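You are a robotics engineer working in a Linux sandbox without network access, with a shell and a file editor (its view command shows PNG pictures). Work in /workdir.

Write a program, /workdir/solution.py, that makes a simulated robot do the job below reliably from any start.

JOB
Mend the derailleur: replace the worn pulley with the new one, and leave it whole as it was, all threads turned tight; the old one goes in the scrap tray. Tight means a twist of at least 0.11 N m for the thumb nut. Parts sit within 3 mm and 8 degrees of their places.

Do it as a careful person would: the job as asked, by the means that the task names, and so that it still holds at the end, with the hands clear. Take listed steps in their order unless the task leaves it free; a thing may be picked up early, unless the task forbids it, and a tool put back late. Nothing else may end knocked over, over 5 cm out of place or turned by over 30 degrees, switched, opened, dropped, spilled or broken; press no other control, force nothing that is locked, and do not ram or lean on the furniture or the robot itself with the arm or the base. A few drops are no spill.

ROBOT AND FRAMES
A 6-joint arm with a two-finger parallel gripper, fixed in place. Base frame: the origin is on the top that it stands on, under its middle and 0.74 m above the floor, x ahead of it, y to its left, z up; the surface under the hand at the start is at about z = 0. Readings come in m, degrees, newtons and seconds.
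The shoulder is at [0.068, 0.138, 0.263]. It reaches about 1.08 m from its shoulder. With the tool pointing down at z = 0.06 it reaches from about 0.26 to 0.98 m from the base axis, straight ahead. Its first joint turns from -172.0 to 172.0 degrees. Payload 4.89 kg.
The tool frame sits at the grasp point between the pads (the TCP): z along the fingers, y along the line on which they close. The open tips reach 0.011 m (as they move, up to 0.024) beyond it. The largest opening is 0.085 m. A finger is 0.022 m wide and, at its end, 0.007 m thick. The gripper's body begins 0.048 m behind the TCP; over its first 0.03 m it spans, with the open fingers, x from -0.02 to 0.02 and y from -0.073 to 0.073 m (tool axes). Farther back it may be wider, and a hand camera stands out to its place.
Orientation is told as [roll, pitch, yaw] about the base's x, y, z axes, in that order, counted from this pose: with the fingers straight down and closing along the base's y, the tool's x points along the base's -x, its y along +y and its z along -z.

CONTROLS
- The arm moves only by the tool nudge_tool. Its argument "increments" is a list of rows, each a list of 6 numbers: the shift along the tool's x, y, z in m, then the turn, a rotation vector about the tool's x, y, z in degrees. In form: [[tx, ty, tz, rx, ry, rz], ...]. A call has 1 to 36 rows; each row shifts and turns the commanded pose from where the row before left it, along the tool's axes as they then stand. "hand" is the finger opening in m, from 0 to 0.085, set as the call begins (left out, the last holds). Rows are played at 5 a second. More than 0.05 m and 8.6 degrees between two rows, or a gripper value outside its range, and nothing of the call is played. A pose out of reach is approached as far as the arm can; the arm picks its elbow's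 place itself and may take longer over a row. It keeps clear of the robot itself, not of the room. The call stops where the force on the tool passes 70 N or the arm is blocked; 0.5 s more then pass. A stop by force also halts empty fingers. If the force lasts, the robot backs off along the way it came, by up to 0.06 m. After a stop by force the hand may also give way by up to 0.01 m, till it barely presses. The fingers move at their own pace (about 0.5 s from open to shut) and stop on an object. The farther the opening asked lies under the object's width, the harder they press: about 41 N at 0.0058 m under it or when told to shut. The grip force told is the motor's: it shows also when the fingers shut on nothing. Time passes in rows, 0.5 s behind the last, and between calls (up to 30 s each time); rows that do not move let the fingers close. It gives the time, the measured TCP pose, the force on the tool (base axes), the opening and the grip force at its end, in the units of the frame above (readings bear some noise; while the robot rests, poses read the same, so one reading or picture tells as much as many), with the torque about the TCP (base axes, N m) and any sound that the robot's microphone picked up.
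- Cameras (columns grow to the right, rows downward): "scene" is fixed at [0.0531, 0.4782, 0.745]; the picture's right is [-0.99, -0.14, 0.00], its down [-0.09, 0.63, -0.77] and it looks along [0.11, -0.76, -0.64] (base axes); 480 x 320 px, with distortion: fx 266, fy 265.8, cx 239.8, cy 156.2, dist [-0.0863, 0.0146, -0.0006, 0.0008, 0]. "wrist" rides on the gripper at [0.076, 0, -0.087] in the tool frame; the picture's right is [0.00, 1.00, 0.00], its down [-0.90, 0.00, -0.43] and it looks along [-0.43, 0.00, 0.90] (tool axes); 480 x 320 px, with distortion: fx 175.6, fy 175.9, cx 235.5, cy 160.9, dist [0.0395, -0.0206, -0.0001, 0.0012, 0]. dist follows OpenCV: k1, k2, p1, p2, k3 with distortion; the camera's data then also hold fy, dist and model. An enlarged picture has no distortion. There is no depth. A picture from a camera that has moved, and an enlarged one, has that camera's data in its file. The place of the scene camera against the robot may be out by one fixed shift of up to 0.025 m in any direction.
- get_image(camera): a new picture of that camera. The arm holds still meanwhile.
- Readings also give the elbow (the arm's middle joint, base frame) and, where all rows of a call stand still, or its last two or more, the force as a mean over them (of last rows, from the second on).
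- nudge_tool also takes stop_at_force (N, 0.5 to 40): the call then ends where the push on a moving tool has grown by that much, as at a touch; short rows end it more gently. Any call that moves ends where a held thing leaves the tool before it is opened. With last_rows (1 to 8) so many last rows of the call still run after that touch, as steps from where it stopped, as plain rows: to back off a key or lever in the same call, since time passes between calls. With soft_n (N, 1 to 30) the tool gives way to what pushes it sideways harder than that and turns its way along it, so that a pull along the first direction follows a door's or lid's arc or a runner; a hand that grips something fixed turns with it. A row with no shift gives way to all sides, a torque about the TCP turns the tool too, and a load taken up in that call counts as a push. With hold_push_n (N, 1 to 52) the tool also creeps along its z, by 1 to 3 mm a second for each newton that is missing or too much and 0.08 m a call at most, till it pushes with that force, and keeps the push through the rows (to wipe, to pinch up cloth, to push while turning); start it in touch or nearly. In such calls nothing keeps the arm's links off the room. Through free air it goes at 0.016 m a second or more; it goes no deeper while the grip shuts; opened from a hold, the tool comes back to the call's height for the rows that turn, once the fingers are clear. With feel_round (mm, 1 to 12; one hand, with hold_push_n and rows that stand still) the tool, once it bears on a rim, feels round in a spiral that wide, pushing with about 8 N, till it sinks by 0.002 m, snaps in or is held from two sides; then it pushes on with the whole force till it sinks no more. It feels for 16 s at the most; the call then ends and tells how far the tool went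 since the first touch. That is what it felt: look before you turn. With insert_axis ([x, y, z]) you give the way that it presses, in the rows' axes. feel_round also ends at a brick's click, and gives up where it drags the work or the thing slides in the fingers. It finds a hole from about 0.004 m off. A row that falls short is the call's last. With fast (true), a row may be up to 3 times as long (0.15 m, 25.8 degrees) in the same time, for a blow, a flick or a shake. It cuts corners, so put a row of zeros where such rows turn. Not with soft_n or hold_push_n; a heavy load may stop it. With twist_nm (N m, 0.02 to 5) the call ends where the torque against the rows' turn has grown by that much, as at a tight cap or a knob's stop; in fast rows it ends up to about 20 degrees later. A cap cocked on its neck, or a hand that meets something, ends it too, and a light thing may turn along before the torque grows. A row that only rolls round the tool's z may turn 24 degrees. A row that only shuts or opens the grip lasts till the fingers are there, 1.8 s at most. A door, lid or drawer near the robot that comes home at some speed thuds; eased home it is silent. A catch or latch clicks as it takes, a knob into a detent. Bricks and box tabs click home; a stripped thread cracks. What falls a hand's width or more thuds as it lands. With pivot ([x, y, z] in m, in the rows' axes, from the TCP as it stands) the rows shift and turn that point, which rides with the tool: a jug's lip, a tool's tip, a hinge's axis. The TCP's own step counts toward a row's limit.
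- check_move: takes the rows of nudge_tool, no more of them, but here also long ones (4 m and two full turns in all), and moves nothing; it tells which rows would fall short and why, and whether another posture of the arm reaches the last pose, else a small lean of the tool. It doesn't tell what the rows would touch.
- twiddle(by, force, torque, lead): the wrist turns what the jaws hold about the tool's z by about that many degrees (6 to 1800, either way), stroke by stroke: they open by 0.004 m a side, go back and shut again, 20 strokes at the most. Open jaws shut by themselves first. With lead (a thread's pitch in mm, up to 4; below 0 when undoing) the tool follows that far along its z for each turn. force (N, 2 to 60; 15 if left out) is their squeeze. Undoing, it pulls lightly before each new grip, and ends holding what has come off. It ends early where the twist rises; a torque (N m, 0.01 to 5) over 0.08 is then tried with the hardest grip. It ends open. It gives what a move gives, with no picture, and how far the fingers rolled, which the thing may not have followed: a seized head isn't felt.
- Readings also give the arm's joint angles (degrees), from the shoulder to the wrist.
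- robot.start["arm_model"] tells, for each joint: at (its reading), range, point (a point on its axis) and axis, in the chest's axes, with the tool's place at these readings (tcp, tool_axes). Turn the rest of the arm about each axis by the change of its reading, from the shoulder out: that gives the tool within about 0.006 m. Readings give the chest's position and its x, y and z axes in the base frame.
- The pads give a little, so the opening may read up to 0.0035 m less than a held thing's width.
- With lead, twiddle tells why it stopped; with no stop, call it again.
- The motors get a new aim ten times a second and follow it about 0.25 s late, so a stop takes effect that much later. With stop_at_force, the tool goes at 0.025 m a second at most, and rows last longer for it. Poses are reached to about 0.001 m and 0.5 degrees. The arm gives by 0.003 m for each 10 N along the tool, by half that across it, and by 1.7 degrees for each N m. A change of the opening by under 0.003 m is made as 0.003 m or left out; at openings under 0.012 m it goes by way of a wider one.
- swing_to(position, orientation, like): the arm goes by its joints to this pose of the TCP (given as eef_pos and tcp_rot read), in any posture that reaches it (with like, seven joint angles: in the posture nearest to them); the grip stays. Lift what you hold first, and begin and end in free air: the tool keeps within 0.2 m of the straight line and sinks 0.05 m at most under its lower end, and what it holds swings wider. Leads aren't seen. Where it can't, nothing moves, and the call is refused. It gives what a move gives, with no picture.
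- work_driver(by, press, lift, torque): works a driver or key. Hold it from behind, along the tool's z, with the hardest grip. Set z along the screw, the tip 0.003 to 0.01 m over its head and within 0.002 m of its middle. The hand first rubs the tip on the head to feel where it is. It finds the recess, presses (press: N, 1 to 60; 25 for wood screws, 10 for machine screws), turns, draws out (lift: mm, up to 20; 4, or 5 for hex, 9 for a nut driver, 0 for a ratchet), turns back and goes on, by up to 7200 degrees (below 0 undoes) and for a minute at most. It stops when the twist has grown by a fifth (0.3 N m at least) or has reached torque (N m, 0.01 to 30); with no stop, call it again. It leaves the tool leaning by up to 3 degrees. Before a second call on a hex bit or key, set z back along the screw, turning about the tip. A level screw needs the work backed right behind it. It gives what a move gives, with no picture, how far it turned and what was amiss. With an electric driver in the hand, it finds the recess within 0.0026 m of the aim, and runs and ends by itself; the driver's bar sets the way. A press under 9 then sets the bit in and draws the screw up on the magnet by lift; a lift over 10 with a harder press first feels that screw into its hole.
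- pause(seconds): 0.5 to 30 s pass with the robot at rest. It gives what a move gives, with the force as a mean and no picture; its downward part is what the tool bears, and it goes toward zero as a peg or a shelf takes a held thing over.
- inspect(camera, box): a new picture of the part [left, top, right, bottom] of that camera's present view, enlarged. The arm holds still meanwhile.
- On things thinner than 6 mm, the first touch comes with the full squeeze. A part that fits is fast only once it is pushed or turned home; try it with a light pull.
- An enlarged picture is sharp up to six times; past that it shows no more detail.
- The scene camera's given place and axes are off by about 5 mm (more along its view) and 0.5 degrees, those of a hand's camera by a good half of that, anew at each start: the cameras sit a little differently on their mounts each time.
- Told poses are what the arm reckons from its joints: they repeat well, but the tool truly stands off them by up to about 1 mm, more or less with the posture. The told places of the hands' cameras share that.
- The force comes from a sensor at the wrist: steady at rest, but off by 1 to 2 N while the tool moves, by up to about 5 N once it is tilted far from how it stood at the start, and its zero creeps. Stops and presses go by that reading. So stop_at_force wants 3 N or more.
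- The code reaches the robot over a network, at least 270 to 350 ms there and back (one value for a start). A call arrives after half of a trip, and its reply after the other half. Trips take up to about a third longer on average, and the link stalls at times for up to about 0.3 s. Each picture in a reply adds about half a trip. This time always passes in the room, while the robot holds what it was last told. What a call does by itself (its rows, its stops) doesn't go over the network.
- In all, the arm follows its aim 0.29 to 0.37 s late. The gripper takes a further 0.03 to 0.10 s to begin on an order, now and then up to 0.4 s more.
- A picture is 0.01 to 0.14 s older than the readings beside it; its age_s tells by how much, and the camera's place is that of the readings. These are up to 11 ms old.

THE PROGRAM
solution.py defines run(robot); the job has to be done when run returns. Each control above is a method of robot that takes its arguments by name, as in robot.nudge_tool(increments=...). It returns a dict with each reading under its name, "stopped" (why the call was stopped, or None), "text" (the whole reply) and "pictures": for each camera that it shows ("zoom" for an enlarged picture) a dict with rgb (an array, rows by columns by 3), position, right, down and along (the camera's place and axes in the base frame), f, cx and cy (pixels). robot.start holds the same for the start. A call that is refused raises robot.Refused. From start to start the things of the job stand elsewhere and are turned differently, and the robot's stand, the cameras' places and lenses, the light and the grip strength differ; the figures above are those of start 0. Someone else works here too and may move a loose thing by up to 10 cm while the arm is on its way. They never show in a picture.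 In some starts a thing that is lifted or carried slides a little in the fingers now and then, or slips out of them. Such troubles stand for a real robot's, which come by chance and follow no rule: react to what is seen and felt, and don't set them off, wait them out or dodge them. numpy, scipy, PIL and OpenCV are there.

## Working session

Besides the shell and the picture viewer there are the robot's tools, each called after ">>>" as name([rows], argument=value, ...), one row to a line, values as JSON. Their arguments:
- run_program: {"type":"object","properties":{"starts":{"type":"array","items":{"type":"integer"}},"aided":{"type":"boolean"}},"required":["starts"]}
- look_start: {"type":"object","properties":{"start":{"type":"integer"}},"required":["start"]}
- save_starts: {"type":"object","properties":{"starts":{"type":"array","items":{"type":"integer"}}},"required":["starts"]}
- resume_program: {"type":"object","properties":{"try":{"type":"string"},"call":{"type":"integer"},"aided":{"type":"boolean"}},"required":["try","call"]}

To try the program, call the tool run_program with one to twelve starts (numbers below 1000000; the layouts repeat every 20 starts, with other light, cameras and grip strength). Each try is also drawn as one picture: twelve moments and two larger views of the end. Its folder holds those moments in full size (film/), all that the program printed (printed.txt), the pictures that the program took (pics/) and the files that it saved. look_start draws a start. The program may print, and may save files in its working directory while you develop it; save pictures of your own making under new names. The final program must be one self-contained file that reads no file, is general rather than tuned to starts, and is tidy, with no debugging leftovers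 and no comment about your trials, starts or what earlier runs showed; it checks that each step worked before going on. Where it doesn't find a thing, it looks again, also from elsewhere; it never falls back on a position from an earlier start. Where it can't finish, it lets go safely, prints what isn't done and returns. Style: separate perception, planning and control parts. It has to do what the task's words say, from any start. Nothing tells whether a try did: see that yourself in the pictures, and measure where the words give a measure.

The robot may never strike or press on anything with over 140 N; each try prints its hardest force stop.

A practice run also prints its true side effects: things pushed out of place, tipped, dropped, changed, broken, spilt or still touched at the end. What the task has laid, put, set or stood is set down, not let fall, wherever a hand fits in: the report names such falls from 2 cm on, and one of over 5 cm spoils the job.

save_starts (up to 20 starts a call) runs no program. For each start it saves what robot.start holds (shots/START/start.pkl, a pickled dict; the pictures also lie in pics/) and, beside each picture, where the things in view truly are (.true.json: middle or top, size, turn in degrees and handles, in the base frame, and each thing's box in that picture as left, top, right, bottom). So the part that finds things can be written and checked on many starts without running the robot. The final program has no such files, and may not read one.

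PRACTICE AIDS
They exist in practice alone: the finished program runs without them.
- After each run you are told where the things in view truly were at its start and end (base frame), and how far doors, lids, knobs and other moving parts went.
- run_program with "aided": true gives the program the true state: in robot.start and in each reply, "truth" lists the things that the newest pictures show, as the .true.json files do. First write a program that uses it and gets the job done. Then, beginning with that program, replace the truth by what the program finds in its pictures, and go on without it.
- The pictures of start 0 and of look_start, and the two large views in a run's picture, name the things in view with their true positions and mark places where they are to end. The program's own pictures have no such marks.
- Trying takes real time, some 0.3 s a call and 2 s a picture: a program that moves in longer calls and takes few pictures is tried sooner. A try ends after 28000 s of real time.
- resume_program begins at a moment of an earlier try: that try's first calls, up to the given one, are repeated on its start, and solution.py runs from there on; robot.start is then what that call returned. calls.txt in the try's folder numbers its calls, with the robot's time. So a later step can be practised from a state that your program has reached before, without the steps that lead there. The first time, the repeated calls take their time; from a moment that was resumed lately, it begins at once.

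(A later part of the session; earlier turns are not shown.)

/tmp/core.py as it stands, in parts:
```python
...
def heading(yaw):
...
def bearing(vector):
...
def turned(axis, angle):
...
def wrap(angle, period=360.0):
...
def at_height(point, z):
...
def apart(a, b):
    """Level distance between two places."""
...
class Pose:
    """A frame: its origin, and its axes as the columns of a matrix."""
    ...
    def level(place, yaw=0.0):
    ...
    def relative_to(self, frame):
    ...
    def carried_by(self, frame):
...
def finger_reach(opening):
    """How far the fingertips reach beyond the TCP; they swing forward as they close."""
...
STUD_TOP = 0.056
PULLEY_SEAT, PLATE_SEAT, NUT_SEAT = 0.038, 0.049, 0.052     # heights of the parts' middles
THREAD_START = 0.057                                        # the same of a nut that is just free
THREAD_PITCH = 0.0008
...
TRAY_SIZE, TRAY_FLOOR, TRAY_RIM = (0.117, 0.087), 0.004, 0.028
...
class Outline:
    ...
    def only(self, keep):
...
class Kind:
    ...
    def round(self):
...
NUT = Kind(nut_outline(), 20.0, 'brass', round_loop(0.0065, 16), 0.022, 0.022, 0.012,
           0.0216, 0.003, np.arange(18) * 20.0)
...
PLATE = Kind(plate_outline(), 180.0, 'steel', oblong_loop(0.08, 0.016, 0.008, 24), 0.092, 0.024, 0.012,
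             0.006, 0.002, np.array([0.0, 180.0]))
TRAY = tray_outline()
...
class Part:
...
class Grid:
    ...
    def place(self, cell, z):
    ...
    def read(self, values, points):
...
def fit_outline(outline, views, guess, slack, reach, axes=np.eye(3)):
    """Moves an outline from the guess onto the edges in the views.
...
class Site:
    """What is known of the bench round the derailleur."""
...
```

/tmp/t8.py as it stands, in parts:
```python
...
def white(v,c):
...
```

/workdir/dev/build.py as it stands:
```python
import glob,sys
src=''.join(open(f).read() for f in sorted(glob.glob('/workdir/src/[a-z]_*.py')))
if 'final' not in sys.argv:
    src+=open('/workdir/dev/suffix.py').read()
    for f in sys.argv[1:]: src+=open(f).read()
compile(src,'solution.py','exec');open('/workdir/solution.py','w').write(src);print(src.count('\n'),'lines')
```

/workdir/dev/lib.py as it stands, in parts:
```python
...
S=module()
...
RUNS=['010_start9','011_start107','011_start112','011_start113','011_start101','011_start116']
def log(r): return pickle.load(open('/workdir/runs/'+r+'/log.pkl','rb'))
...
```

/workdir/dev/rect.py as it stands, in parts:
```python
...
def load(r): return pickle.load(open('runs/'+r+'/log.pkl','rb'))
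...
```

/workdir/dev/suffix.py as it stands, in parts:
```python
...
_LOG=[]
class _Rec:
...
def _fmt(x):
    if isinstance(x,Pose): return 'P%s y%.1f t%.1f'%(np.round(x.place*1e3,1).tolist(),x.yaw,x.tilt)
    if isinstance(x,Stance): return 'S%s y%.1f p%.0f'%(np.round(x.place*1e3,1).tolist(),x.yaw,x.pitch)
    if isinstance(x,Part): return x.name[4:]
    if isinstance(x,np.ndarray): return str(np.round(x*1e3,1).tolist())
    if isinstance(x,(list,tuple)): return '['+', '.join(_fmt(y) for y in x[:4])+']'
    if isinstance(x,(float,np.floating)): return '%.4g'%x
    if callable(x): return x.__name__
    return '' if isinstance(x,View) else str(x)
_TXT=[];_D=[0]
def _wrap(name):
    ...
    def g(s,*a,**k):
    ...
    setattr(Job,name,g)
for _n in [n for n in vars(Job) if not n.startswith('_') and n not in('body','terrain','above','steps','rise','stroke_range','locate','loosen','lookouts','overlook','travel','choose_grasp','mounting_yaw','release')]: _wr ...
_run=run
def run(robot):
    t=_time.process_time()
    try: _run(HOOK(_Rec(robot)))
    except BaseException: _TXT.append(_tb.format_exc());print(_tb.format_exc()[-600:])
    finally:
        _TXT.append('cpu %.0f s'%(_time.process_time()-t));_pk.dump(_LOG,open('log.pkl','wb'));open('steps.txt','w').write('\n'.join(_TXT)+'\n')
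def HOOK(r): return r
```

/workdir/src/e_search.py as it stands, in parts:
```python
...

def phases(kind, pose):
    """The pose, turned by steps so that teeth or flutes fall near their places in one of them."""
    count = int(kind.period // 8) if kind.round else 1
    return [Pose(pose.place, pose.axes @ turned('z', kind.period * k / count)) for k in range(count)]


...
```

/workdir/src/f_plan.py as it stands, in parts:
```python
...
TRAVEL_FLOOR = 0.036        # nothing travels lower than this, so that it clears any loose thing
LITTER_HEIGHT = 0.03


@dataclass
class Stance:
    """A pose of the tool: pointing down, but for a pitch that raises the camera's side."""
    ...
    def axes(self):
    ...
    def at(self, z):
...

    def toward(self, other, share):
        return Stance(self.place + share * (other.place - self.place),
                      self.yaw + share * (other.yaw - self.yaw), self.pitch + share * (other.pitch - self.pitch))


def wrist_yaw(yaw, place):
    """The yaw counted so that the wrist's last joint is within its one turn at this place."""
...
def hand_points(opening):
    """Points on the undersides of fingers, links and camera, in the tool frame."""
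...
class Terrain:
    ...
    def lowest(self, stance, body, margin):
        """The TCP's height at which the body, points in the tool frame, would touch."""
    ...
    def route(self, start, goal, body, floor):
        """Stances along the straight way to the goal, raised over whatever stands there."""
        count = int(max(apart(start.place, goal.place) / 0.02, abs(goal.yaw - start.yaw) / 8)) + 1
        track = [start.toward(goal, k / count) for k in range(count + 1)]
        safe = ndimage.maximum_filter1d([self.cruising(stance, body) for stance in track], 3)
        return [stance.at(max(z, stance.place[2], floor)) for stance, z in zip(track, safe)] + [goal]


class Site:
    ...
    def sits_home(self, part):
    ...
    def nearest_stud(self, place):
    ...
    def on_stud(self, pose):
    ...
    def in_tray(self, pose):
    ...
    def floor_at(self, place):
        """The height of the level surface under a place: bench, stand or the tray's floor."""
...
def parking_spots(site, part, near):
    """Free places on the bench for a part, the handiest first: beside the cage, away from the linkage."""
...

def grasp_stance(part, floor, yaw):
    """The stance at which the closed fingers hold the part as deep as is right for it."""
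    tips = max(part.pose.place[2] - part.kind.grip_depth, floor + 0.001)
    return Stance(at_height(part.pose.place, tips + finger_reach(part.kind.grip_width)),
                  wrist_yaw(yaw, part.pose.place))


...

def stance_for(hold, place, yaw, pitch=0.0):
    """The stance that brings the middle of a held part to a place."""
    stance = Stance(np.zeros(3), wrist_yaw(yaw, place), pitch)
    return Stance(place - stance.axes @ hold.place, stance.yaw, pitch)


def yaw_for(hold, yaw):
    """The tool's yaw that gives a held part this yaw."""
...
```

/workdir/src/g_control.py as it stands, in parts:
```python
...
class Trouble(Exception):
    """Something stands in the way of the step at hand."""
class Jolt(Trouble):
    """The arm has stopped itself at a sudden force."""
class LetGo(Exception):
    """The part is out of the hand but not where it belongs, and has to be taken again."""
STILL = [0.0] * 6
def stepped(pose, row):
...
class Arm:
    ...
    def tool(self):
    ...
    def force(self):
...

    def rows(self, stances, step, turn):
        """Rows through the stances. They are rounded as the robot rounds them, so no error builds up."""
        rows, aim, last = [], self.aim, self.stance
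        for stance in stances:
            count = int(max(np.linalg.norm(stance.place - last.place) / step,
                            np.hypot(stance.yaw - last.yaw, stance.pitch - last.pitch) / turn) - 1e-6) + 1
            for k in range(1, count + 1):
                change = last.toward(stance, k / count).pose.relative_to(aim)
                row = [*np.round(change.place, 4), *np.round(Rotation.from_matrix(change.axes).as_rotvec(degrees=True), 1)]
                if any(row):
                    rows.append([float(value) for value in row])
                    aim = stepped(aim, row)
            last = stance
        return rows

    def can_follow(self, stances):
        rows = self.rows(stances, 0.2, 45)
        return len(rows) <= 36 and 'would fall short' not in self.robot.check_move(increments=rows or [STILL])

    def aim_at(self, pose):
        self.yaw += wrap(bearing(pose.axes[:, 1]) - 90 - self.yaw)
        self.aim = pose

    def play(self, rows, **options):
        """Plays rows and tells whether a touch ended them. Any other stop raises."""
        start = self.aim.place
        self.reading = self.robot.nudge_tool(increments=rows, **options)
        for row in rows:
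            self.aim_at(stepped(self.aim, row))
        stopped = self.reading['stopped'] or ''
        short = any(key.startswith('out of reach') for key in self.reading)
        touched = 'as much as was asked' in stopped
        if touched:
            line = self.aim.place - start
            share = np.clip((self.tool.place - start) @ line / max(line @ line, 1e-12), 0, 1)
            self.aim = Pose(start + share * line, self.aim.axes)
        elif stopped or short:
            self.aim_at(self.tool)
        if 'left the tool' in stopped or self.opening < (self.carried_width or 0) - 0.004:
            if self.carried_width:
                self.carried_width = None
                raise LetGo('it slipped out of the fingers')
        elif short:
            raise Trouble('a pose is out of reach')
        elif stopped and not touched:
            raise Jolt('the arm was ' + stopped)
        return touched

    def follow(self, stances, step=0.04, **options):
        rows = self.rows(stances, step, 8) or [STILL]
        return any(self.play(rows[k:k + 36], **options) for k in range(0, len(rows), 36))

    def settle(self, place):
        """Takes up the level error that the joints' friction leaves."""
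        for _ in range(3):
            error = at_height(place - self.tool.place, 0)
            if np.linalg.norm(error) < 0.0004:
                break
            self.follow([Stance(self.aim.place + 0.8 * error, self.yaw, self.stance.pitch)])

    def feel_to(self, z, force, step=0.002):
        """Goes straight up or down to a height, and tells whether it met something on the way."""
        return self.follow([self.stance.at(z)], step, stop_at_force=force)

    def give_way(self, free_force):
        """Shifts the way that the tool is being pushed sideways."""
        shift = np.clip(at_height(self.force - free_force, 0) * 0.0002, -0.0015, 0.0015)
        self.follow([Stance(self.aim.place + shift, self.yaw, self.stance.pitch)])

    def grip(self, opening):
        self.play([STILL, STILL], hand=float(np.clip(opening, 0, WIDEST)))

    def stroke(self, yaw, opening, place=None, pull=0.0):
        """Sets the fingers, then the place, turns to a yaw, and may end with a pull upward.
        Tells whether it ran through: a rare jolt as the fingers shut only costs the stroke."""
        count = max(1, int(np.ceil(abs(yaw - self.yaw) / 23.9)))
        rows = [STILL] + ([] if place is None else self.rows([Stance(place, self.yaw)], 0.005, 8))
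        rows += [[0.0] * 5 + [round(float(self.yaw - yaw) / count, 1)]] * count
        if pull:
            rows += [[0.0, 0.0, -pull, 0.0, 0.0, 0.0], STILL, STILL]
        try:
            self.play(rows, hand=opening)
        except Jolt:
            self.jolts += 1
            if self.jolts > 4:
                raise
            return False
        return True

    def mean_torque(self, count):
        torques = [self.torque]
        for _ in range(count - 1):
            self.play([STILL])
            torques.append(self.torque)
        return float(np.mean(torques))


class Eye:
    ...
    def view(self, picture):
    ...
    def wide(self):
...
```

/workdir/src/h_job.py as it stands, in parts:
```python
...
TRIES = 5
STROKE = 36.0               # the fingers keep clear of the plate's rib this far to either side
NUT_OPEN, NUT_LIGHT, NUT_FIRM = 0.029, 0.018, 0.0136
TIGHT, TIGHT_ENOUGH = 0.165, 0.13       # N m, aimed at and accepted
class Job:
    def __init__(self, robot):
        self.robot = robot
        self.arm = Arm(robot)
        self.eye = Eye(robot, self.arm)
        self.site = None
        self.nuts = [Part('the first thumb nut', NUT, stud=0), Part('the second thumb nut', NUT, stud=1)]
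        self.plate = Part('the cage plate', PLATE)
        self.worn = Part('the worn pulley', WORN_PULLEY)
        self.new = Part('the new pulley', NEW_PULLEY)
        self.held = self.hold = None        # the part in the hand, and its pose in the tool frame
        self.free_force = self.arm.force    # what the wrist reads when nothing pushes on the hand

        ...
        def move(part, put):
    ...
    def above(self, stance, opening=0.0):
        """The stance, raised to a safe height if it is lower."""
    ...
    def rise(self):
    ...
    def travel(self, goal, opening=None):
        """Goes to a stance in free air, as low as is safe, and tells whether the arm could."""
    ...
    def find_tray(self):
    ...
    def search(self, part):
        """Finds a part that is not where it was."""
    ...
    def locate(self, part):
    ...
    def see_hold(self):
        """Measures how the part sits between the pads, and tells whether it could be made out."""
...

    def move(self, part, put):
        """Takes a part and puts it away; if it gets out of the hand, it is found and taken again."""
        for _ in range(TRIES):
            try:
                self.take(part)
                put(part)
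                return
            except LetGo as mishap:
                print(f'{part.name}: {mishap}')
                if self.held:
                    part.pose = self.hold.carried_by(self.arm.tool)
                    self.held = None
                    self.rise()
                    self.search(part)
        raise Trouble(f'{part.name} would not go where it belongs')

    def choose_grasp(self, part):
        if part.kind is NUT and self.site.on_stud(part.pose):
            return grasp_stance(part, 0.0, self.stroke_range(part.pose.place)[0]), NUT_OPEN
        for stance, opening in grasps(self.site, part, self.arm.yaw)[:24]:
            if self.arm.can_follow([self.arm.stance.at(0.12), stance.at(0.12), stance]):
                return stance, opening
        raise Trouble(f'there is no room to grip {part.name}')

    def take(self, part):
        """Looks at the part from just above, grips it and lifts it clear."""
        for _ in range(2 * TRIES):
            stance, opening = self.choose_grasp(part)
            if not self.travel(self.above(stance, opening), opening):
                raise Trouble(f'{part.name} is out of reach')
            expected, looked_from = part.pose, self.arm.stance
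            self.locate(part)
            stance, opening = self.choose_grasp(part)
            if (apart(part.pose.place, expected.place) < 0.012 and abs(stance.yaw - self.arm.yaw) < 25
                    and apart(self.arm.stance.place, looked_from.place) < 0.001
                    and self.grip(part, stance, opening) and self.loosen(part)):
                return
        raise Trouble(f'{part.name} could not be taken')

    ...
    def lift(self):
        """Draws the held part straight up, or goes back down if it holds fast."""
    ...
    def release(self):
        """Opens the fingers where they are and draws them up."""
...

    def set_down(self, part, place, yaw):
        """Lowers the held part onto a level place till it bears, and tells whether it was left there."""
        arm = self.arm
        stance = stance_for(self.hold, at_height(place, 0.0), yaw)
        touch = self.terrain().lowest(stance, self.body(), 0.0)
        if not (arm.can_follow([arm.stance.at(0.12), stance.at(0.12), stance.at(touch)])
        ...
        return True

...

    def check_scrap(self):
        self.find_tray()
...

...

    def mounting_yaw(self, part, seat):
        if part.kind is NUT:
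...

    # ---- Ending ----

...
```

```bash
cd /workdir && cp -r src /tmp/src_v1 && python - <<'E'
def sub(p,*pairs):
    s=open(p).read()
    for a,b in pairs:
        assert s.count(a)==1,(p,a,s.count(a))
        s=s.replace(a,b)
    open(p,'w').write(s)
def between(p,start,end,new):
    s=open(p).read();a=s.index(start);b=s.index(end,a) if end else len(s)
    open(p,'w').write(s[:a]+new+s[b:])

# ---------------- planning
p='src/f_plan.py'
sub(p,('''    def toward(self, other, share):''','''    def swung(self, axis, yaw):
        """The stance after a turn about an upright axis to this yaw."""
        return Stance(axis + turned('z', yaw - self.yaw) @ (self.place - axis), yaw, self.pitch)

    def toward(self, other, share):'''),
('''count = int(max(apart(start.place, goal.place) / 0.02, abs(goal.yaw - start.yaw) / 8)) + 1''',
 '''turn = max(abs(goal.yaw - start.yaw), abs(goal.pitch - start.pitch))
        count = int(max(apart(start.place, goal.place) / 0.02, turn / 8)) + 1'''),
('''LITTER_HEIGHT = 0.03
''','''LITTER_HEIGHT = 0.03
PITCHES = (-25.0, 45.0)     # between these the camera and the wrist stay clear of the bench
'''))
between(p,"def grasp_stance(","def stance_for(",'''def grasp_stance(kind, middle, yaw, pitch=0.0, floor=0.0):
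    """The stance at which the closed fingers hold a part as deep as is right for it and the floor allows."""
    lean = np.radians(pitch)
    depth = min(kind.grip_depth, (middle[2] - floor - 0.001 - 0.011 * abs(np.sin(lean))) / np.cos(lean))
    along = Stance(middle, yaw, pitch).axes[:, 2]
    return Stance(middle - along * (finger_reach(kind.grip_width) - depth), yaw, pitch)


@dataclass
class Berth:
    """How the hand works at a stud: its pitch, and the yaws between which it can turn."""
    stud: np.ndarray
    pitch: float
    low: float
    high: float

    def stance(self, yaw, height):
        """The stance for gripping a nut whose middle is at this height."""
        return grasp_stance(NUT, at_height(self.stud, height), yaw, self.pitch)


def grasps(site, part, wished_yaw, lean):
    """Ways to take a part, as stances with the opening to come down with; the best first.

    The tool leans as asked against the part's axis. A part that lies far over is taken so that
    pitching the tool the other way turns it as near upright as can be."""
    terrain, kind, pose, found = site.terrain(without=part), part.kind, part.pose, []
    axis, floor = pose.axes[:, 2], site.floor_at(pose.place)
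    yaws = pose.yaw + kind.grip_yaws
    if kind.round and 12 < pose.tilt < 168:
        yaws = bearing(axis) + np.array([0.0, 180.0, -15.0, 15.0, 165.0, 195.0])
    for spare in (0.013, 0.007):
        body = hand_points(kind.grip_width + spare)
        for yaw in yaws:
            slant = -180 if pose.tilt > 168 else np.degrees(np.arctan2(axis @ heading(yaw), axis[2]))
            wished = np.clip(lean + slant * (pose.tilt > 5), -25, 25)
            for pitch in {wished, 0.0, -12.0, 12.0, 24.0}:
                stance = grasp_stance(kind, pose.place, wrist_yaw(yaw, pose.place), pitch, floor)
                room = terrain.room(stance, body)
                cost = 0.00004 * abs(wrap(yaw - wished_yaw)) + 0.03 * (pitch != wished) + 0.03 * (slant > 45)
                if room >= 0:
                    found.append((room + spare - cost, stance, kind.grip_width + spare))
    return [(stance, opening) for _, stance, opening in sorted(found, key=lambda item: -item[0])]


def levelling_pitch(hold):
    """The tool's pitch that brings a held part as near level as can be."""
    pitch = np.degrees(np.arctan2(hold.axes[0, 2], -hold.axes[2, 2]))
    return float(np.clip(pitch, *PITCHES)) if abs(pitch) > 2 else 0.0


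''')

# ---------------- control
p='src/g_control.py'
between(p,"    def rows(self","    def can_follow",'''    def rows(self, stances, step, turn):
        """Rows through the stances. They are rounded as the robot rounds them, so no error builds up."""
        rows, aim, last = [], self.aim, self.stance
        for stance in stances:
            way, swing = np.linalg.norm(stance.place - last.place), stance.yaw - last.yaw
            only_rolls = way < 0.0001 and abs(swing) > 1 and max(abs(stance.pitch), abs(last.pitch)) < 0.3
            limit = max(turn, 23.5) if only_rolls else turn
            count = int(max(way / step, np.hypot(swing, stance.pitch - last.pitch) / limit) - 1e-6) + 1
            for k in range(1, count + 1):
                change = last.toward(stance, k / count).pose.relative_to(aim)
                turns = Rotation.from_matrix(change.axes).as_rotvec(degrees=True)
                row = [float(value) for value in (*np.round(change.place, 4), *np.round(turns, 1))]
                if only_rolls:
                    row[:5] = STILL[:5]
                if any(row):
                    rows.append(row)
                    aim = stepped(aim, row)
            last = stance
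        return rows

''')
between(p,"    def play(self","    def follow",'''    def play(self, rows, **options):
        """Plays rows and tells whether a touch ended them. A stop that was not asked for raises."""
        start = self.aim.place
        self.reading = self.robot.nudge_tool(increments=rows, **options)
        for row in rows:
            self.aim_at(stepped(self.aim, row))
        stopped = self.reading['stopped'] or ''
        short = any(key.startswith('out of reach') for key in self.reading)
        touched = 'as much as was asked' in stopped
        if touched:
            line = self.aim.place - start
            self.aim = Pose(start + line * ((self.tool.place - start) @ line) / max(line @ line, 1e-12), self.aim.axes)
        elif stopped or short or 'feel_round' in options:
            self.aim_at(self.tool)
        if self.carried_width and ('left the tool' in stopped or self.opening < self.carried_width - 0.004):
            self.carried_width = None
            raise LetGo('it slipped out of the fingers')
        if short:
            raise Trouble('a pose is out of reach')
        if stopped and not (touched or 'left the tool' in stopped or 'feel_round' in options):
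            raise Jolt('the arm was ' + stopped)
        return touched

''')
between(p,"    def settle(self","    def feel_to",'''    def settle(self, place):
        """Takes up the level error that the joints' friction leaves."""
        for _ in range(3):
            error = at_height(place - self.tool.place, 0)
            if np.linalg.norm(error) < 0.0004:
                break
            self.shift(0.8 * error)

    def shift(self, step):
        self.follow([Stance(self.aim.place + step, self.yaw, self.stance.pitch)])

''')
between(p,"    def give_way(self","    def grip(",'''    def feel_round(self):
        """Rubs the held thing round on the rim that it bears on till it sinks over it."""
        self.play([STILL, STILL], hold_push_n=8, feel_round=2, insert_axis=np.round(-self.aim.axes[2], 3).tolist())

    def give_way(self, free_force):
        """Shifts the way that the tool is being pushed sideways."""
        self.shift(np.clip(at_height(self.force - free_force, 0) * 0.0002, -0.0015, 0.0015))

''')
between(p,"    def stroke(self","    def mean_torque",'''    def stroke(self, opening, axis, yaw, start=None, pull=0.0):
        """Sets the fingers, takes the start if one is given, turns about an upright axis to a yaw, and may
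        end with a pull upward. Tells whether it ran through: a rare jolt only costs the stroke."""
        start = start or self.stance
        if abs(start.pitch) < 0.3:
            way = [start, Stance(start.place, yaw)]
        else:
            way = [start.swung(axis, step) for step in np.linspace(start.yaw, yaw, 2 + int(abs(yaw - start.yaw) / 8))]
        rows = [STILL] + self.rows(way + [way[-1].at(start.place[2] + pull)], 0.005, 8) + [STILL, STILL] * (pull > 0)
        try:
            self.play(rows, hand=opening)
        except Jolt:
            self.jolts += 1
            if self.jolts > 4:
                raise
            return False
        return True

''')

# ---------------- job
p='src/h_job.py'
sub(p,('''        self.free_force = self.arm.force ''','''        self.berths = {}                    # by the stud's number
        self.free_force = self.arm.force '''))
between(p,"    def move(self, part, put):","    def take(self",'''    def move(self, part, put):
        """Takes a part and puts it away; if it gets out of the hand, it is found and taken again."""
        for _ in range(TRIES):
            try:
                if not self.held:
                    self.take(part)
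                put(part)
                return
            except LetGo as mishap:
                print(f'{part.name}: {mishap}')
                if self.held:
                    part.pose = self.hold.carried_by(self.arm.tool)
                    self.held = None
                    self.rise()
                    self.search(part)
            except Jolt as mishap:
                print(f'{part.name}: {mishap}')
                if self.held and not self.arm.carried_width:
                    self.release()
                self.rise()
        raise Trouble(f'{part.name} would not go where it belongs')

    def can_reach(self, stance):
        return self.arm.can_follow([self.arm.stance.at(0.12), stance.at(0.12), stance])

    def choose_grasp(self, part):
        if part.kind is NUT and self.site.on_stud(part.pose):
            berth = self.berth(self.site.nearest_stud(part.pose.place))
            return grasp_stance(NUT, part.pose.place, berth.low, berth.pitch), NUT_OPEN
        lean = self.berth(part.stud).pitch if part.kind is NUT else 0.0
        for stance, opening in grasps(self.site, part, self.arm.yaw, lean)[:120]:
            if self.can_reach(stance):
                return stance, opening
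        raise Trouble(f'there is no room to grip {part.name}')

''')
sub(p,('''            if (apart(part.pose.place, expected.place) < 0.012 and abs(stance.yaw - self.arm.yaw) < 25
                    and apart(self.arm.stance.place, looked_from.place) < 0.001
''','''            if (apart(part.pose.place, expected.place) < 0.012 and apart(self.arm.stance.place, looked_from.place) < 0.001
                    and abs(stance.yaw - self.arm.yaw) < 25 and abs(stance.pitch - looked_from.pitch) < 5
'''))
between(p,"    def set_down(self","    def check_scrap",'''    def hover(self, place, yaw):
        """Brings the held part, as level as can be, over a place, and tells whether the arm could."""
        stance = stance_for(self.hold, at_height(place, 0.0), yaw, levelling_pitch(self.hold))
        return (self.can_reach(stance.at(self.terrain().lowest(stance, self.body(), 0.0)))
                and self.travel(self.above(stance)))

    def set_down(self, part):
        """Lowers the held part till it bears, and leaves it there unless something is in the way."""
        arm = self.arm
        self.see_hold()
        touch = self.terrain().lowest(arm.stance, self.body(), 0.0)
        if arm.feel_to(touch + 0.005, 4, 0.005) or arm.feel_to(touch - 0.002, 4, 0.0012):
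            if arm.tool.place[2] > touch + 0.006:
                self.rise()
                return False
        self.release()
        self.locate(part)
        return True

    def park(self, part):
        """Leaves the held part on a free place of the bench."""
        refused = []
        yaw = self.arm.yaw
        if part.kind is PLATE:
            yaw += wrap(yaw_for(self.hold, self.site.frame.yaw) - yaw, 180)
        for spot in parking_spots(self.site, part, self.arm.stance.place):
            if len(refused) < 12 and all(apart(spot, other) > 0.035 for other in refused):
                if any(self.hover(spot, choice) for choice in (yaw, bearing(spot))) and self.set_down(part):
                    return
                refused.append(spot)
        raise Trouble(f'there is no free place for {part.name}')

    def scrap(self, part):
        """Lays the held pulley in the middle of the tray, if it can with the fingers opening along its length."""
        for _ in range(TRIES):
            tray = self.site.tray
            yaws = sorted((wrist_yaw(tray.yaw + turn, tray.place) for turn in (90, -90)),
                          key=lambda yaw: abs(yaw - self.arm.yaw))
            if not any(self.hover(tray.place, yaw) for yaw in (*yaws, bearing(tray.place))):
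                raise Trouble('the scrap tray is out of reach')
            if tray_is_at(self.eye.wide(), tray) and self.set_down(part):
                self.find_tray()
                if not self.site.in_tray(part.pose):
                    raise LetGo('it does not lie in the tray')
                return
            self.find_tray()
        raise Trouble('the pulley cannot be laid in the tray')

''')
between(p,"    def mounting_yaw(","    # ---- Ending",'''    def mounting_stance(self, part, seat):
        """The stance that has the held part on its seat."""
        if part.kind is NUT:
            berth = self.berth(part.stud)
            return stance_for(self.hold, seat.place, berth.high, berth.pitch)
        terrain, body = self.terrain(), hand_points(part.kind.grip_width + 0.011)
        if part.kind is PLATE:
            yaws = yaw_for(self.hold, seat.yaw) + np.array([0, 180])
        else:
            yaws = seat.yaw + np.array([0, -15, 15, 180, -30, 30])
        for yaw in yaws:
            stance = stance_for(self.hold, seat.place, yaw)
            if (part.kind is PLATE or terrain.room(stance, body) > 0) and self.can_reach(stance):
                return stance
        raise Trouble(f'there is no room to fit {part.name}')

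    def mount(self, part):
        """Puts the held part on its stud or studs, tightens a nut, and checks how it sits."""
        seat = self.site.seat(part)
        stance = self.mounting_stance(part, seat)
        for offset in ((0, 0), (0, 0), (0.001, 0), (-0.001, 0), (0, 0.001), (0, -0.001)):
            if self.hold.carried_by(stance.pose).tilt > 4:
                break
            if not self.travel(self.above(stance)):
                raise Trouble('the derailleur is out of reach')
            if not self.see_hold() or self.hold.carried_by(stance.pose).tilt > 4:
                break
            yaw = stance.yaw
            if part.kind is PLATE:
                yaw += wrap(yaw_for(self.hold, seat.yaw) - yaw, 180)
            if self.insert(part, seat.place + (*offset, 0), yaw, stance.pitch):
                if part.kind is NUT:
                    self.wind_on(self.berth(part.stud))
                self.release()
                self.locate(part)
                if not self.site.sits_home(part):
                    raise LetGo('it does not sit home')
                return
        self.park(part)
        raise LetGo('it was put down for a better grip')

    def insert(self, part, place, yaw, pitch):
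        """Lowers the held part over the stud, and draws it up again if it does not go on."""
        arm = self.arm
        rest = THREAD_START if part.kind is NUT else place[2]
        over = stance_for(self.hold, at_height(place, STUD_TOP + part.kind.height / 2 + 0.002), yaw, pitch)
        home = stance_for(self.hold, at_height(place, rest), yaw, pitch).place[2]
        arm.follow([over.at(arm.stance.place[2]), over], 0.005)
        arm.settle(over.place)
        arm.feel_to(home - 0.0018, 6)
        for _ in range(2):
            if arm.tool.place[2] > home + 0.002:
                arm.feel_round()
        self.see_hold()
        reached = self.hold.carried_by(arm.tool).place
        if reached[2] < rest + 0.002 and apart(reached, place) < 0.003:
            return True
        arm.feel_to(self.above(arm.stance).place[2], 15, 0.003)
        return False

    # ---- Turning the nuts ----

    def berth(self, number):
        """How the hand can work at a stud: upright where the arm allows it, else leaning."""
        if number not in self.berths:
            found = []
            for flip, pitch in ((0, 0), (0, 3), (0, 6), (180, 0), (0, 9), (0, 12)):
                found.append(self.widest_berth(self.site.studs[number], self.site.frame.yaw + flip, pitch))
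                if found[-1].high - found[-1].low > 45:
                    break
            self.berths[number] = max(found, key=lambda berth: berth.high - berth.low)
        if self.berths[number].high - self.berths[number].low < 25:
            raise Trouble('the hand cannot turn at this nut')
        return self.berths[number]

    def widest_berth(self, stud, yaw, pitch):
        """The berth round a yaw, as wide as the arm can follow with some way to spare."""
        yaw = wrist_yaw(yaw, stud)
        trial = Berth(stud - 0.002 * heading(bearing(stud)), pitch, yaw, yaw)
        middle = trial.stance(yaw, NUT_SEAT - 0.002)
        if not self.can_reach(middle):
            return trial
        way = [self.arm.stance.at(0.12), middle.at(0.12), middle]
        low, high = (next((yaw + side * (turn - 4) for turn in np.arange(STROKE + 4, 4, -6)
                           if self.arm.can_follow(way + [middle.swung(trial.stud, yaw + side * turn)])), yaw)
                     for side in (-1, 1))
        return Berth(stud, pitch, low, high)

    def wind_off(self, nut):
        """Undoes the gripped nut stroke by stroke till a light pull lifts it, and tells whether it came."""
        arm, berth = self.arm, self.berth(self.site.nearest_stud(nut.pose.place))
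        stud, stroke = berth.stud, berth.high - berth.low
        stud[:2] = self.hold.carried_by(arm.tool).place[:2]
        height, stuck = nut.pose.place[2], 0
        for _ in range(int(10 * 360 / stroke)):
            nearly = height > THREAD_START - 0.001
            if arm.stroke(NUT_FIRM, stud, berth.high, pull=0.003 * nearly):
                stuck = stuck + 1 if abs(arm.torque) > 0.1 else 0
                if stuck > 5:
                    raise Trouble(f'{nut.name} does not turn')
                height = min(height + THREAD_PITCH * stroke / 360 * (not stuck), THREAD_START)
                if nearly and arm.force[2] > self.free_force[2] - 2.5 and self.lift():
                    return True
            arm.stroke(NUT_OPEN, stud, berth.low, berth.stance(arm.yaw, height))
            self.free_force = arm.force
        return False

    def wind_on(self, berth):
        """Runs the nut down with a light grip, which slips before the thread can suffer, then tightens it."""
        arm, stud, stroke = self.arm, berth.stud, berth.high - berth.low
        arm.carried_width = None
        height, idle = THREAD_START, []
        for _ in range(int(10 * 360 / stroke)):
            arm.stroke(NUT_LIGHT, stud, berth.low)
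            twist = arm.torque
            height = max(height - THREAD_PITCH * stroke / 360, NUT_SEAT)
            arm.stroke(NUT_OPEN, stud, berth.high, berth.stance(arm.yaw, height))
            idle.append(arm.torque)
            if twist - np.mean(idle) > 0.07:
                if self.tighten(berth, np.mean(idle)):
                    self.hold = Pose.level(at_height(stud, NUT_SEAT)).relative_to(arm.tool)
                    return
                arm.stroke(NUT_OPEN, stud, berth.high, berth.stance(arm.yaw, height))
        self.release()
        raise LetGo('it does not draw tight')

    def tighten(self, berth, idle):
        """Turns on in small steps with the hardest grip while the twist stays up; tells whether it got tight."""
        arm, twists = self.arm, []
        while arm.yaw > berth.low + 3 and arm.stroke(NUT_FIRM, berth.stud, max(arm.yaw - 5, berth.low)):
            twists.append(arm.mean_torque(4) - idle)
            if twists[-1] > TIGHT:
                return True
            if len(twists) > 1 and twists[-1] < 0.07:
                return False
        return len(twists) > 3 and np.mean(twists[-3:]) > TIGHT_ENOUGH

''')
p='src/e_search.py'
sub(p,('''def phases(kind''','''def tray_is_at(view, tray):
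    """Whether a close view shows the tray's rim where it is thought to be."""
    rim = TRAY.only(TRAY.levels[:, 0] == TRAY_RIM)
    fit = fit_outline(rim, [view], tray, (0.003, 0.003, 0.001, 0.5, 0.5, 3), 0.004)
    return fit.support > 0.6 and apart(fit.pose.place, tray.place) < 0.006


def phases(kind'''))
E
python - <<'E'
import sys;sys.path.insert(0,'/workdir/dev')
from lib import *
M=pickle.load(open('/workdir/dev/mounts.pkl','rb'))
rim=S.TRAY.only(S.TRAY.levels[:,0]==S.TRAY_RIM)
for r in RUNS:
    for e in log(r):
        if e.get('tag') in('tray_above',):
            t=[x for x in e['truth'] if x['name']=='scrap tray'][0]
            P=S.Pose.level(S.at_height(t.get('centre',t.get('top')),0),t['yaw']);v=view(e,mount=M[r])
            f=lambda d:S.fit_outline(rim,[v],S.Pose(P.place+d,P.axes),(0.003,0.003,0.001,0.5,0.5,3),0.004)
            print(r,e['p'],e['pic']['f'],[(round(x.support,2),round(x.seen,2),round(S.apart(x.pose.place,P.place)*1e3,1)) for x in map(f,[np.zeros(3),np.array([.03,0,0]),np.array([0,.03,0]),np.array([.02,.02,0]),np.array([.06,0.0,0])])])
E
```

```text
010_start9 [0.5758, -0.0986, 0.0994] 175.6 [(np.float64(0.69), np.float64(0.86), 1.7), (np.float64(0.18), np.float64(0.79), 30.7), (np.float64(0.3), np.float64(0.97), 30.3), (np.float64(0.47), np.float64(0.91), 27.9), (np.float64(0.38), np.float64(0.81), 60.0)]
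011_start107 [0.6711, -0.6289, 0.1002] 175.6 [(np.float64(0.83), np.float64(0.87), 0.7), (np.float64(0.29), np.float64(0.97), 30.3), (np.float64(0.26), np.float64(0.97), 29.0), (np.float64(0.45), np.float64(1.0), 29.4), (np.float64(0.27), np.float64(1.0), 61.2)]
011_start112 [0.2632, 0.7704, 0.099] 175.6 [(np.float64(0.75), np.float64(0.85), 1.5), (np.float64(0.4), np.float64(0.73), 29.3), (np.float64(0.34), np.float64(0.91), 28.5), (np.float64(0.38), np.float64(0.77), 28.4), (np.float64(0.19), np.float64(0.62), 60.3)]
011_start113 [0.4007, -0.4908, 0.1739] 175.6 [(np.float64(0.95), np.float64(1.0), 0.9), (np.float64(0.34), np.float64(1.0), 29.3), (np.float64(0.34), np.float64(1.0), 28.8), (np.float64(0.55), np.float64(1.0), 29.5), (np.float64(0.27), np.float64(1.0), 60.3)]
011_start101 [0.5994, -0.063, 0.0982] 175.6 [(np.float64(0.79), np.float64(0.84), 2.1), (np.float64(0.38), np.float64(0.85), 29.9), (np.float64(0.39), np.float64(0.75), 30.9), (np.float64(0.54), np.float64(0.73), 28.6), (np.float64(0.26), np.float64(0.83), 61.4)]
011_start116 [0.6747, -0.1673, 0.0997] 175.6 [(np.float64(0.69), np.float64(0.86), 1.3), (np.float64(0.39), np.float64(0.9), 28.5), (np.float64(0.31), np.float64(1.0), 28.9), (np.float64(0.32), np.float64(0.96), 27.3), (np.float64(0.3), np.float64(0.89), 60.7)]
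```

```bash
cd /workdir && python - <<'E'
p='src/h_job.py';s=open(p).read()
s=s.replace('''        for _ in range(TRIES):
            tray = self.site.tray
''','''        for attempt in range(TRIES):
            tray = self.site.tray
''').replace("if tray_is_at(self.eye.wide(), tray) and self.set_down(part):","if (attempt or tray_is_at(self.eye.wide(), tray)) and self.set_down(part):")
open(p,'w').write(s)
p='src/e_search.py';s=open(p).read()
s=s.replace("return fit.support > 0.6 and apart(fit.pose.place, tray.place) < 0.006","return fit.support > 0.55 and apart(fit.pose.place, tray.place) < 0.006")
open(p,'w').write(s)
p='dev/suffix.py';s=open(p).read()
s=s.replace("'stroke_range',","'can_reach','berth','mounting_stance',").replace("'mounting_yaw',","")
s=s.replace("    if isinstance(x,Part)","    if isinstance(x,Berth): return 'B(%.0f..%.0f p%.0f)'%(x.low,x.high,x.pitch)\n    if isinstance(x,Part)")
s=s.replace("            return r\n","""            if name=='tighten': _TXT[i]+=' T%s'%[e[2]['wrist_torque'][2] for e in _LOG[-4:] if 'wrist_torque' in e[2]]
            if _D[0]==1: _STATES[len(_LOG)-1]=_state(s)
            return r
""")
s=s.replace("_TXT=[];_D=[0]","""_TXT=[];_D=[0];_STATES={}
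def _state(j):
    if j.site is None: return None
    P=lambda p:None if p is None else (p.place.copy(),p.axes.copy())
    return dict(frame=P(j.site.frame),grid=j.site.grid.centre,studs=j.site.studs.copy(),known=np.packbits(j.site.known>0),tray=P(j.site.tray),parts=[(P(p.pose),p.stud) for p in j.site.parts],
        mount=j.eye.mount.copy(),white=j.eye.white.copy(),aim=P(j.arm.aim),yaw=j.arm.yaw,on_tool=P(j.eye.on_tool))""")
s=s.replace("_pk.dump(_LOG,open('log.pkl','wb'));","_pk.dump(_LOG,open('log.pkl','wb'));_pk.dump(_STATES,open('states.pkl','wb'));")
open(p,'w').write(s)
E
python dev/build.py; python - <<'E'
import sys;sys.path.insert(0,'/workdir/dev')
from lib import *
import time
fr=S.Pose.level([0.4,-0.1,0],0);n=S.Part('n',S.NUT,S.Pose.level([0.4,-0.01,0.006],3),0)
site=S.Site(fr,[n]);site.known[:]=1
for ax in (np.eye(3),S.turned('x',90),S.turned('y',180),S.turned('y',20)):
    n.pose=S.Pose(np.array([0.4,-0.01,0.006 if abs(ax[2,2])>0.99 else 0.0108]),ax)
    t=time.time();g=S.grasps(site,n,10,0.0);st,op=g[0];h=n.pose.relative_to(st.pose);p=S.levelling_pitch(h)
    print(len(g),round(time.time()-t,2),st,op,p,h.carried_by(S.Stance(np.zeros(3),0,p).pose).tilt)
E
```

```text
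1770 lines
144 0.03 Stance(place=array([ 0.4       , -0.01      ,  0.02725522]), yaw=np.float64(-3.552713678800501e-15), pitch=np.float64(0.0)) 0.0346 0.0 0.0
56 0.03 Stance(place=array([ 0.40232493, -0.01867676,  0.03006377]), yaw=np.float64(105.00000000000003), pitch=np.float64(-25.0)) 0.0346 45.0 24.814216904592286
174 0.04 Stance(place=array([ 0.38991307, -0.01      ,  0.02763149]), yaw=np.float64(2.4868995751603507e-14), pitch=np.float64(-25.0)) 0.0346 45.0 110.0
60 0.02 Stance(place=array([ 0.40680947, -0.00817541,  0.03085209]), yaw=np.float64(14.999999999999996), pitch=np.float64(19.37005520854013)) 0.0346 0.0 5.078545815969458
```

```bash
cd /workdir && python - <<'E'
p='src/f_plan.py';s=open(p).read()
a='''                cost = 0.00004 * abs(wrap(yaw - wished_yaw)) + 0.03 * (pitch != wished) + 0.03 * (slant > 45)
'''
b='''                cost = (0.00004 * abs(wrap(yaw - wished_yaw)) + 0.03 * (pitch != wished) + 0.03 * (slant > 45)
                        + 0.05 * abs(axis @ heading(yaw + 90)))
'''
assert a in s
open(p,'w').write(s.replace(a,b))
E
python dev/build.py
```

```text
1771 lines
```

>>> run_program(starts=[224,214,215,216,217,219])

```text
start 224: the program ran to its end; ended at 47 s after 42 calls; force stops 0; side effects: jw nut1 is still touched; picture: runs/017_start224/film.png
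truly, at the start (base frame, m): upper pulley middle [0.286, -0.14, 0.038], turned 180.0 degrees; new pulley middle [0.468, -0.131, 0.005], turned 44.0 degrees; cage plate middle [0.32, -0.14, 0.049], turned 180.0 degrees; thumb nut middle [0.354, -0.14, 0.052], turned 180.0 degrees; thumb nut middle [0.286, -0.14, 0.052], turned 180.0 degrees; worn pulley middle [0.354, -0.14, 0.038], turned 180.0 degrees; scrap tray top [0.579, -0.133, 0.004], turned 98.0 degrees; scrap tray middle [0.579, -0.133, 0.014], turned 98.0 degrees
truly, at the end (base frame, m): upper pulley middle [0.286, -0.14, 0.038], turned 180.0 degrees; new pulley middle [0.468, -0.131, 0.005], turned 44.0 degrees; cage plate middle [0.32, -0.14, 0.049], turned 180.0 degrees; thumb nut middle [0.354, -0.14, 0.052], turned 180.0 degrees; thumb nut middle [0.286, -0.14, 0.052], turned 180.0 degrees; worn pulley middle [0.354, -0.14, 0.038], turned 180.0 degrees; scrap tray top [0.579, -0.133, 0.004], turned 98.0 degrees; scrap tray middle [0.579, -0.133, 0.014], turned 98.0 degrees; leaflet middle [0.329, -0.385, 0.133], turned -170.0 degrees
)
  File "solution.py", line 1753, in g
    r=f(s,*a,**k);_TXT[i]+=' -> '+_fmt(r)
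  File "solution.py", line 1653, in wind_off
    if arm.stroke(NUT_FIRM, stud, berth.high, pull=0.003 * nearly):
       ~~~~~~~~~~^^^^^^^^^^^^^^^^^^^^^^^^^^^^^^^^^^^^^^^^^^^^^^^^^
  File "solution.py", line 1102, in stroke
    rows = [STILL] + self.rows(way + [way[-1].at(start.place[2] + pull)], 0.005, 8) + [STILL, STILL] * (pull > 0)
                                                                                      ~~~~~~~~~~~~~~~^~~~~~~~~~~~
TypeError: can't multiply sequence by non-int of type 'numpy.bool'

start 214: the program ran to its end; ended at 52 s after 45 calls; force stops 0; side effects: jw nut1 is still touched; picture: runs/017_start214/film.png
truly, at the start (base frame, m): upper pulley middle [0.286, -0.19, 0.038], turned 180.0 degrees; new pulley middle [0.485, -0.216, 0.005], turned 18.0 degrees; cage plate middle [0.32, -0.19, 0.049], turned 180.0 degrees; thumb nut middle [0.354, -0.19, 0.052], turned 180.0 degrees; thumb nut middle [0.286, -0.19, 0.052], turned 180.0 degrees; worn pulley middle [0.354, -0.19, 0.038], turned 180.0 degrees; scrap tray top [0.62, -0.17, 0.004], turned 180.0 degrees; leaflet middle [0.397, -0.49, 0.133], turned -177.0 degrees; scrap tray middle [0.62, -0.17, 0.014], turned 180.0 degrees
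truly, at the end (base frame, m): upper pulley middle [0.286, -0.19, 0.038], turned -180.0 degrees; new pulley middle [0.485, -0.216, 0.005], turned 18.0 degrees; cage plate middle [0.32, -0.19, 0.049], turned -180.0 degrees; thumb nut middle [0.354, -0.19, 0.052], turned 180.0 degrees; thumb nut middle [0.286, -0.19, 0.052], turned 180.0 degrees; worn pulley middle [0.354, -0.19, 0.038], turned -180.0 degrees; scrap tray top [0.62, -0.17, 0.004], turned 180.0 degrees; scrap tray middle [0.62, -0.17, 0.014], turned 180.0 degrees; leaflet middle [0.397, -0.49, 0.133], turned -177.0 degrees
)
  File "solution.py", line 1753, in g
    r=f(s,*a,**k);_TXT[i]+=' -> '+_fmt(r)
  File "solution.py", line 1653, in wind_off
    if arm.stroke(NUT_FIRM, stud, berth.high, pull=0.003 * nearly):
       ~~~~~~~~~~^^^^^^^^^^^^^^^^^^^^^^^^^^^^^^^^^^^^^^^^^^^^^^^^^
  File "solution.py", line 1102, in stroke
    rows = [STILL] + self.rows(way + [way[-1].at(start.place[2] + pull)], 0.005, 8) + [STILL, STILL] * (pull > 0)
                                                                                      ~~~~~~~~~~~~~~~^~~~~~~~~~~~
TypeError: can't multiply sequence by non-int of type 'numpy.bool'

start 215: the program ran to its end; ended at 49 s after 42 calls; force stops 0; side effects: jw nut1 is still touched; picture: runs/017_start215/film.png
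truly, at the start (base frame, m): upper pulley middle [0.422, -0.407, 0.038], turned 135.0 degrees; new pulley middle [0.582, -0.54, 0.005], turned -88.0 degrees; cage plate middle [0.446, -0.431, 0.049], turned 135.0 degrees; thumb nut middle [0.47, -0.455, 0.052], turned 135.0 degrees; thumb nut middle [0.422, -0.407, 0.052], turned 135.0 degrees; worn pulley middle [0.47, -0.455, 0.038], turned 135.0 degrees; scrap tray top [0.672, -0.629, 0.004], turned 135.0 degrees
truly, at the end (base frame, m): upper pulley middle [0.422, -0.407, 0.038], turned 135.0 degrees; new pulley middle [0.582, -0.54, 0.005], turned -88.0 degrees; cage plate middle [0.446, -0.431, 0.049], turned 135.0 degrees; thumb nut middle [0.47, -0.455, 0.052], turned 135.0 degrees; thumb nut middle [0.422, -0.407, 0.052], turned 135.0 degrees; worn pulley middle [0.47, -0.455, 0.038], turned 135.0 degrees; scrap tray top [0.672, -0.629, 0.004], turned 135.0 degrees; scrap tray middle [0.672, -0.629, 0.014], turned 135.0 degrees; leaflet middle [0.188, -0.478, 0.133], turned 139.0 degrees
)
  File "solution.py", line 1753, in g
    r=f(s,*a,**k);_TXT[i]+=' -> '+_fmt(r)
  File "solution.py", line 1653, in wind_off
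    if arm.stroke(NUT_FIRM, stud, berth.high, pull=0.003 * nearly):
       ~~~~~~~~~~^^^^^^^^^^^^^^^^^^^^^^^^^^^^^^^^^^^^^^^^^^^^^^^^^
  File "solution.py", line 1102, in stroke
    rows = [STILL] + self.rows(way + [way[-1].at(start.place[2] + pull)], 0.005, 8) + [STILL, STILL] * (pull > 0)
                                                                                      ~~~~~~~~~~~~~~~^~~~~~~~~~~~
TypeError: can't multiply sequence by non-int of type 'numpy.bool'

start 216: the program ran to its end; ended at 51 s after 44 calls; force stops 0; side effects: jw plate is still touched; jw nut1 is still touched; picture: runs/017_start216/film.png
truly, at the start (base frame, m): upper pulley middle [0.386, -0.19, 0.038], turned 180.0 degrees; new pulley middle [0.611, -0.284, 0.005], turned 6.0 degrees; cage plate middle [0.42, -0.19, 0.049], turned 180.0 degrees; thumb nut middle [0.454, -0.19, 0.052], turned 180.0 degrees; thumb nut middle [0.386, -0.19, 0.052], turned 180.0 degrees; worn pulley middle [0.454, -0.19, 0.038], turned 180.0 degrees; scrap tray top [0.675, -0.168, 0.004], turned 9.0 degrees
truly, at the end (base frame, m): upper pulley middle [0.386, -0.19, 0.038], turned 180.0 degrees; new pulley middle [0.611, -0.284, 0.005], turned 6.0 degrees; cage plate middle [0.42, -0.19, 0.049], turned 180.0 degrees; thumb nut middle [0.454, -0.19, 0.052], turned 180.0 degrees; thumb nut middle [0.386, -0.19, 0.052], turned 180.0 degrees; worn pulley middle [0.454, -0.19, 0.038], turned 180.0 degrees; scrap tray top [0.675, -0.168, 0.004], turned 9.0 degrees; scrap tray middle [0.675, -0.168, 0.014], turned 9.0 degrees; leaflet middle [0.496, -0.479, 0.133], turned 171.0 degrees
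)
  File "solution.py", line 1753, in g
    r=f(s,*a,**k);_TXT[i]+=' -> '+_fmt(r)
  File "solution.py", line 1653, in wind_off
    if arm.stroke(NUT_FIRM, stud, berth.high, pull=0.003 * nearly):
       ~~~~~~~~~~^^^^^^^^^^^^^^^^^^^^^^^^^^^^^^^^^^^^^^^^^^^^^^^^^
  File "solution.py", line 1102, in stroke
    rows = [STILL] + self.rows(way + [way[-1].at(start.place[2] + pull)], 0.005, 8) + [STILL, STILL] * (pull > 0)
                                                                                      ~~~~~~~~~~~~~~~^~~~~~~~~~~~
TypeError: can't multiply sequence by non-int of type 'numpy.bool'

start 217: the program ran to its end; ended at 51 s after 43 calls; force stops 0; side effects: jw nut1 is still touched; picture: runs/017_start217/film.png
truly, at the start (base frame, m): upper pulley middle [0.386, -0.14, 0.038], turned 180.0 degrees; new pulley middle [0.606, -0.164, 0.005], turned 23.0 degrees; cage plate middle [0.42, -0.14, 0.049], turned 180.0 degrees; thumb nut middle [0.454, -0.14, 0.052], turned 180.0 degrees; thumb nut middle [0.386, -0.14, 0.052], turned 180.0 degrees; worn pulley middle [0.454, -0.14, 0.038], turned 180.0 degrees; scrap tray top [0.72, -0.12, 0.004], turned 180.0 degrees
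truly, at the end (base frame, m): upper pulley middle [0.386, -0.14, 0.038], turned 180.0 degrees; new pulley middle [0.606, -0.164, 0.005], turned 23.0 degrees; cage plate middle [0.42, -0.14, 0.049], turned 180.0 degrees; thumb nut middle [0.454, -0.14, 0.052], turned 180.0 degrees; thumb nut middle [0.386, -0.14, 0.052], turned 180.0 degrees; worn pulley middle [0.454, -0.14, 0.038], turned 180.0 degrees; scrap tray top [0.72, -0.12, 0.004], turned 180.0 degrees; leaflet middle [0.496, -0.393, 0.133], turned -159.0 degrees; scrap tray middle [0.72, -0.12, 0.014], turned 180.0 degrees
)
  File "solution.py", line 1753, in g
    r=f(s,*a,**k);_TXT[i]+=' -> '+_fmt(r)
  File "solution.py", line 1653, in wind_off
    if arm.stroke(NUT_FIRM, stud, berth.high, pull=0.003 * nearly):
       ~~~~~~~~~~^^^^^^^^^^^^^^^^^^^^^^^^^^^^^^^^^^^^^^^^^^^^^^^^^
  File "solution.py", line 1102, in stroke
    rows = [STILL] + self.rows(way + [way[-1].at(start.place[2] + pull)], 0.005, 8) + [STILL, STILL] * (pull > 0)
                                                                                      ~~~~~~~~~~~~~~~^~~~~~~~~~~~
TypeError: can't multiply sequence by non-int of type 'numpy.bool'

start 219: the program ran to its end; ended at 46 s after 42 calls; force stops 0; side effects: jw nut1 is still touched; picture: runs/017_start219/film.png
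truly, at the start (base frame, m): upper pulley middle [0.336, -0.09, 0.038], turned 180.0 degrees; new pulley middle [0.512, -0.133, 0.005], turned 64.0 degrees; cage plate middle [0.37, -0.09, 0.049], turned 180.0 degrees; thumb nut middle [0.404, -0.09, 0.052], turned 180.0 degrees; thumb nut middle [0.336, -0.09, 0.052], turned 180.0 degrees; worn pulley middle [0.404, -0.09, 0.038], turned 180.0 degrees; scrap tray top [0.67, -0.07, 0.004], turned 180.0 degrees; leaflet middle [0.361, -0.329, 0.133], turned 179.0 degrees; scrap tray middle [0.67, -0.07, 0.014], turned 180.0 degrees
truly, at the end (base frame, m): upper pulley middle [0.336, -0.09, 0.038], turned 180.0 degrees; new pulley middle [0.512, -0.133, 0.005], turned 64.0 degrees; cage plate middle [0.37, -0.09, 0.049], turned 180.0 degrees; thumb nut middle [0.404, -0.09, 0.052], turned 180.0 degrees; thumb nut middle [0.336, -0.09, 0.052], turned 180.0 degrees; worn pulley middle [0.404, -0.09, 0.038], turned 180.0 degrees; scrap tray top [0.67, -0.07, 0.004], turned 180.0 degrees; leaflet middle [0.361, -0.329, 0.133], turned 179.0 degrees; scrap tray middle [0.67, -0.07, 0.014], turned 180.0 degrees
)
  File "solution.py", line 1753, in g
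    r=f(s,*a,**k);_TXT[i]+=' -> '+_fmt(r)
  File "solution.py", line 1653, in wind_off
    if arm.stroke(NUT_FIRM, stud, berth.high, pull=0.003 * nearly):
       ~~~~~~~~~~^^^^^^^^^^^^^^^^^^^^^^^^^^^^^^^^^^^^^^^^^^^^^^^^^
  File "solution.py", line 1102, in stroke
    rows = [STILL] + self.rows(way + [way[-1].at(start.place[2] + pull)], 0.005, 8) + [STILL, STILL] * (pull > 0)
                                                                                      ~~~~~~~~~~~~~~~^~~~~~~~~~~~
TypeError: can't multiply sequence by non-int of type 'numpy.bool'
```

```bash
cd /workdir && python - <<'E'
p='src/g_control.py';s=open(p).read()
a='''        rows = [STILL] + self.rows(way + [way[-1].at(start.place[2] + pull)], 0.005, 8) + [STILL, STILL] * (pull > 0)
'''
b='''        rows = [STILL] + self.rows(way + [way[-1].at(start.place[2] + pull)], 0.005, 8)
        if pull:
            rows += [STILL, STILL]
'''
assert a in s
open(p,'w').write(s.replace(a,b))
p='src/h_job.py';s=open(p).read()
s=s.replace("STROKE = 36.0 ","STROKE = 28.0 ").replace("found[-1].low > 45","found[-1].low > 42")
open(p,'w').write(s)
p='dev/suffix.py';s=open(p).read()
s=s.replace("[-600:]","[-250:]")
open(p,'w').write(s)
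E
python dev/build.py
```

```text
1773 lines
```

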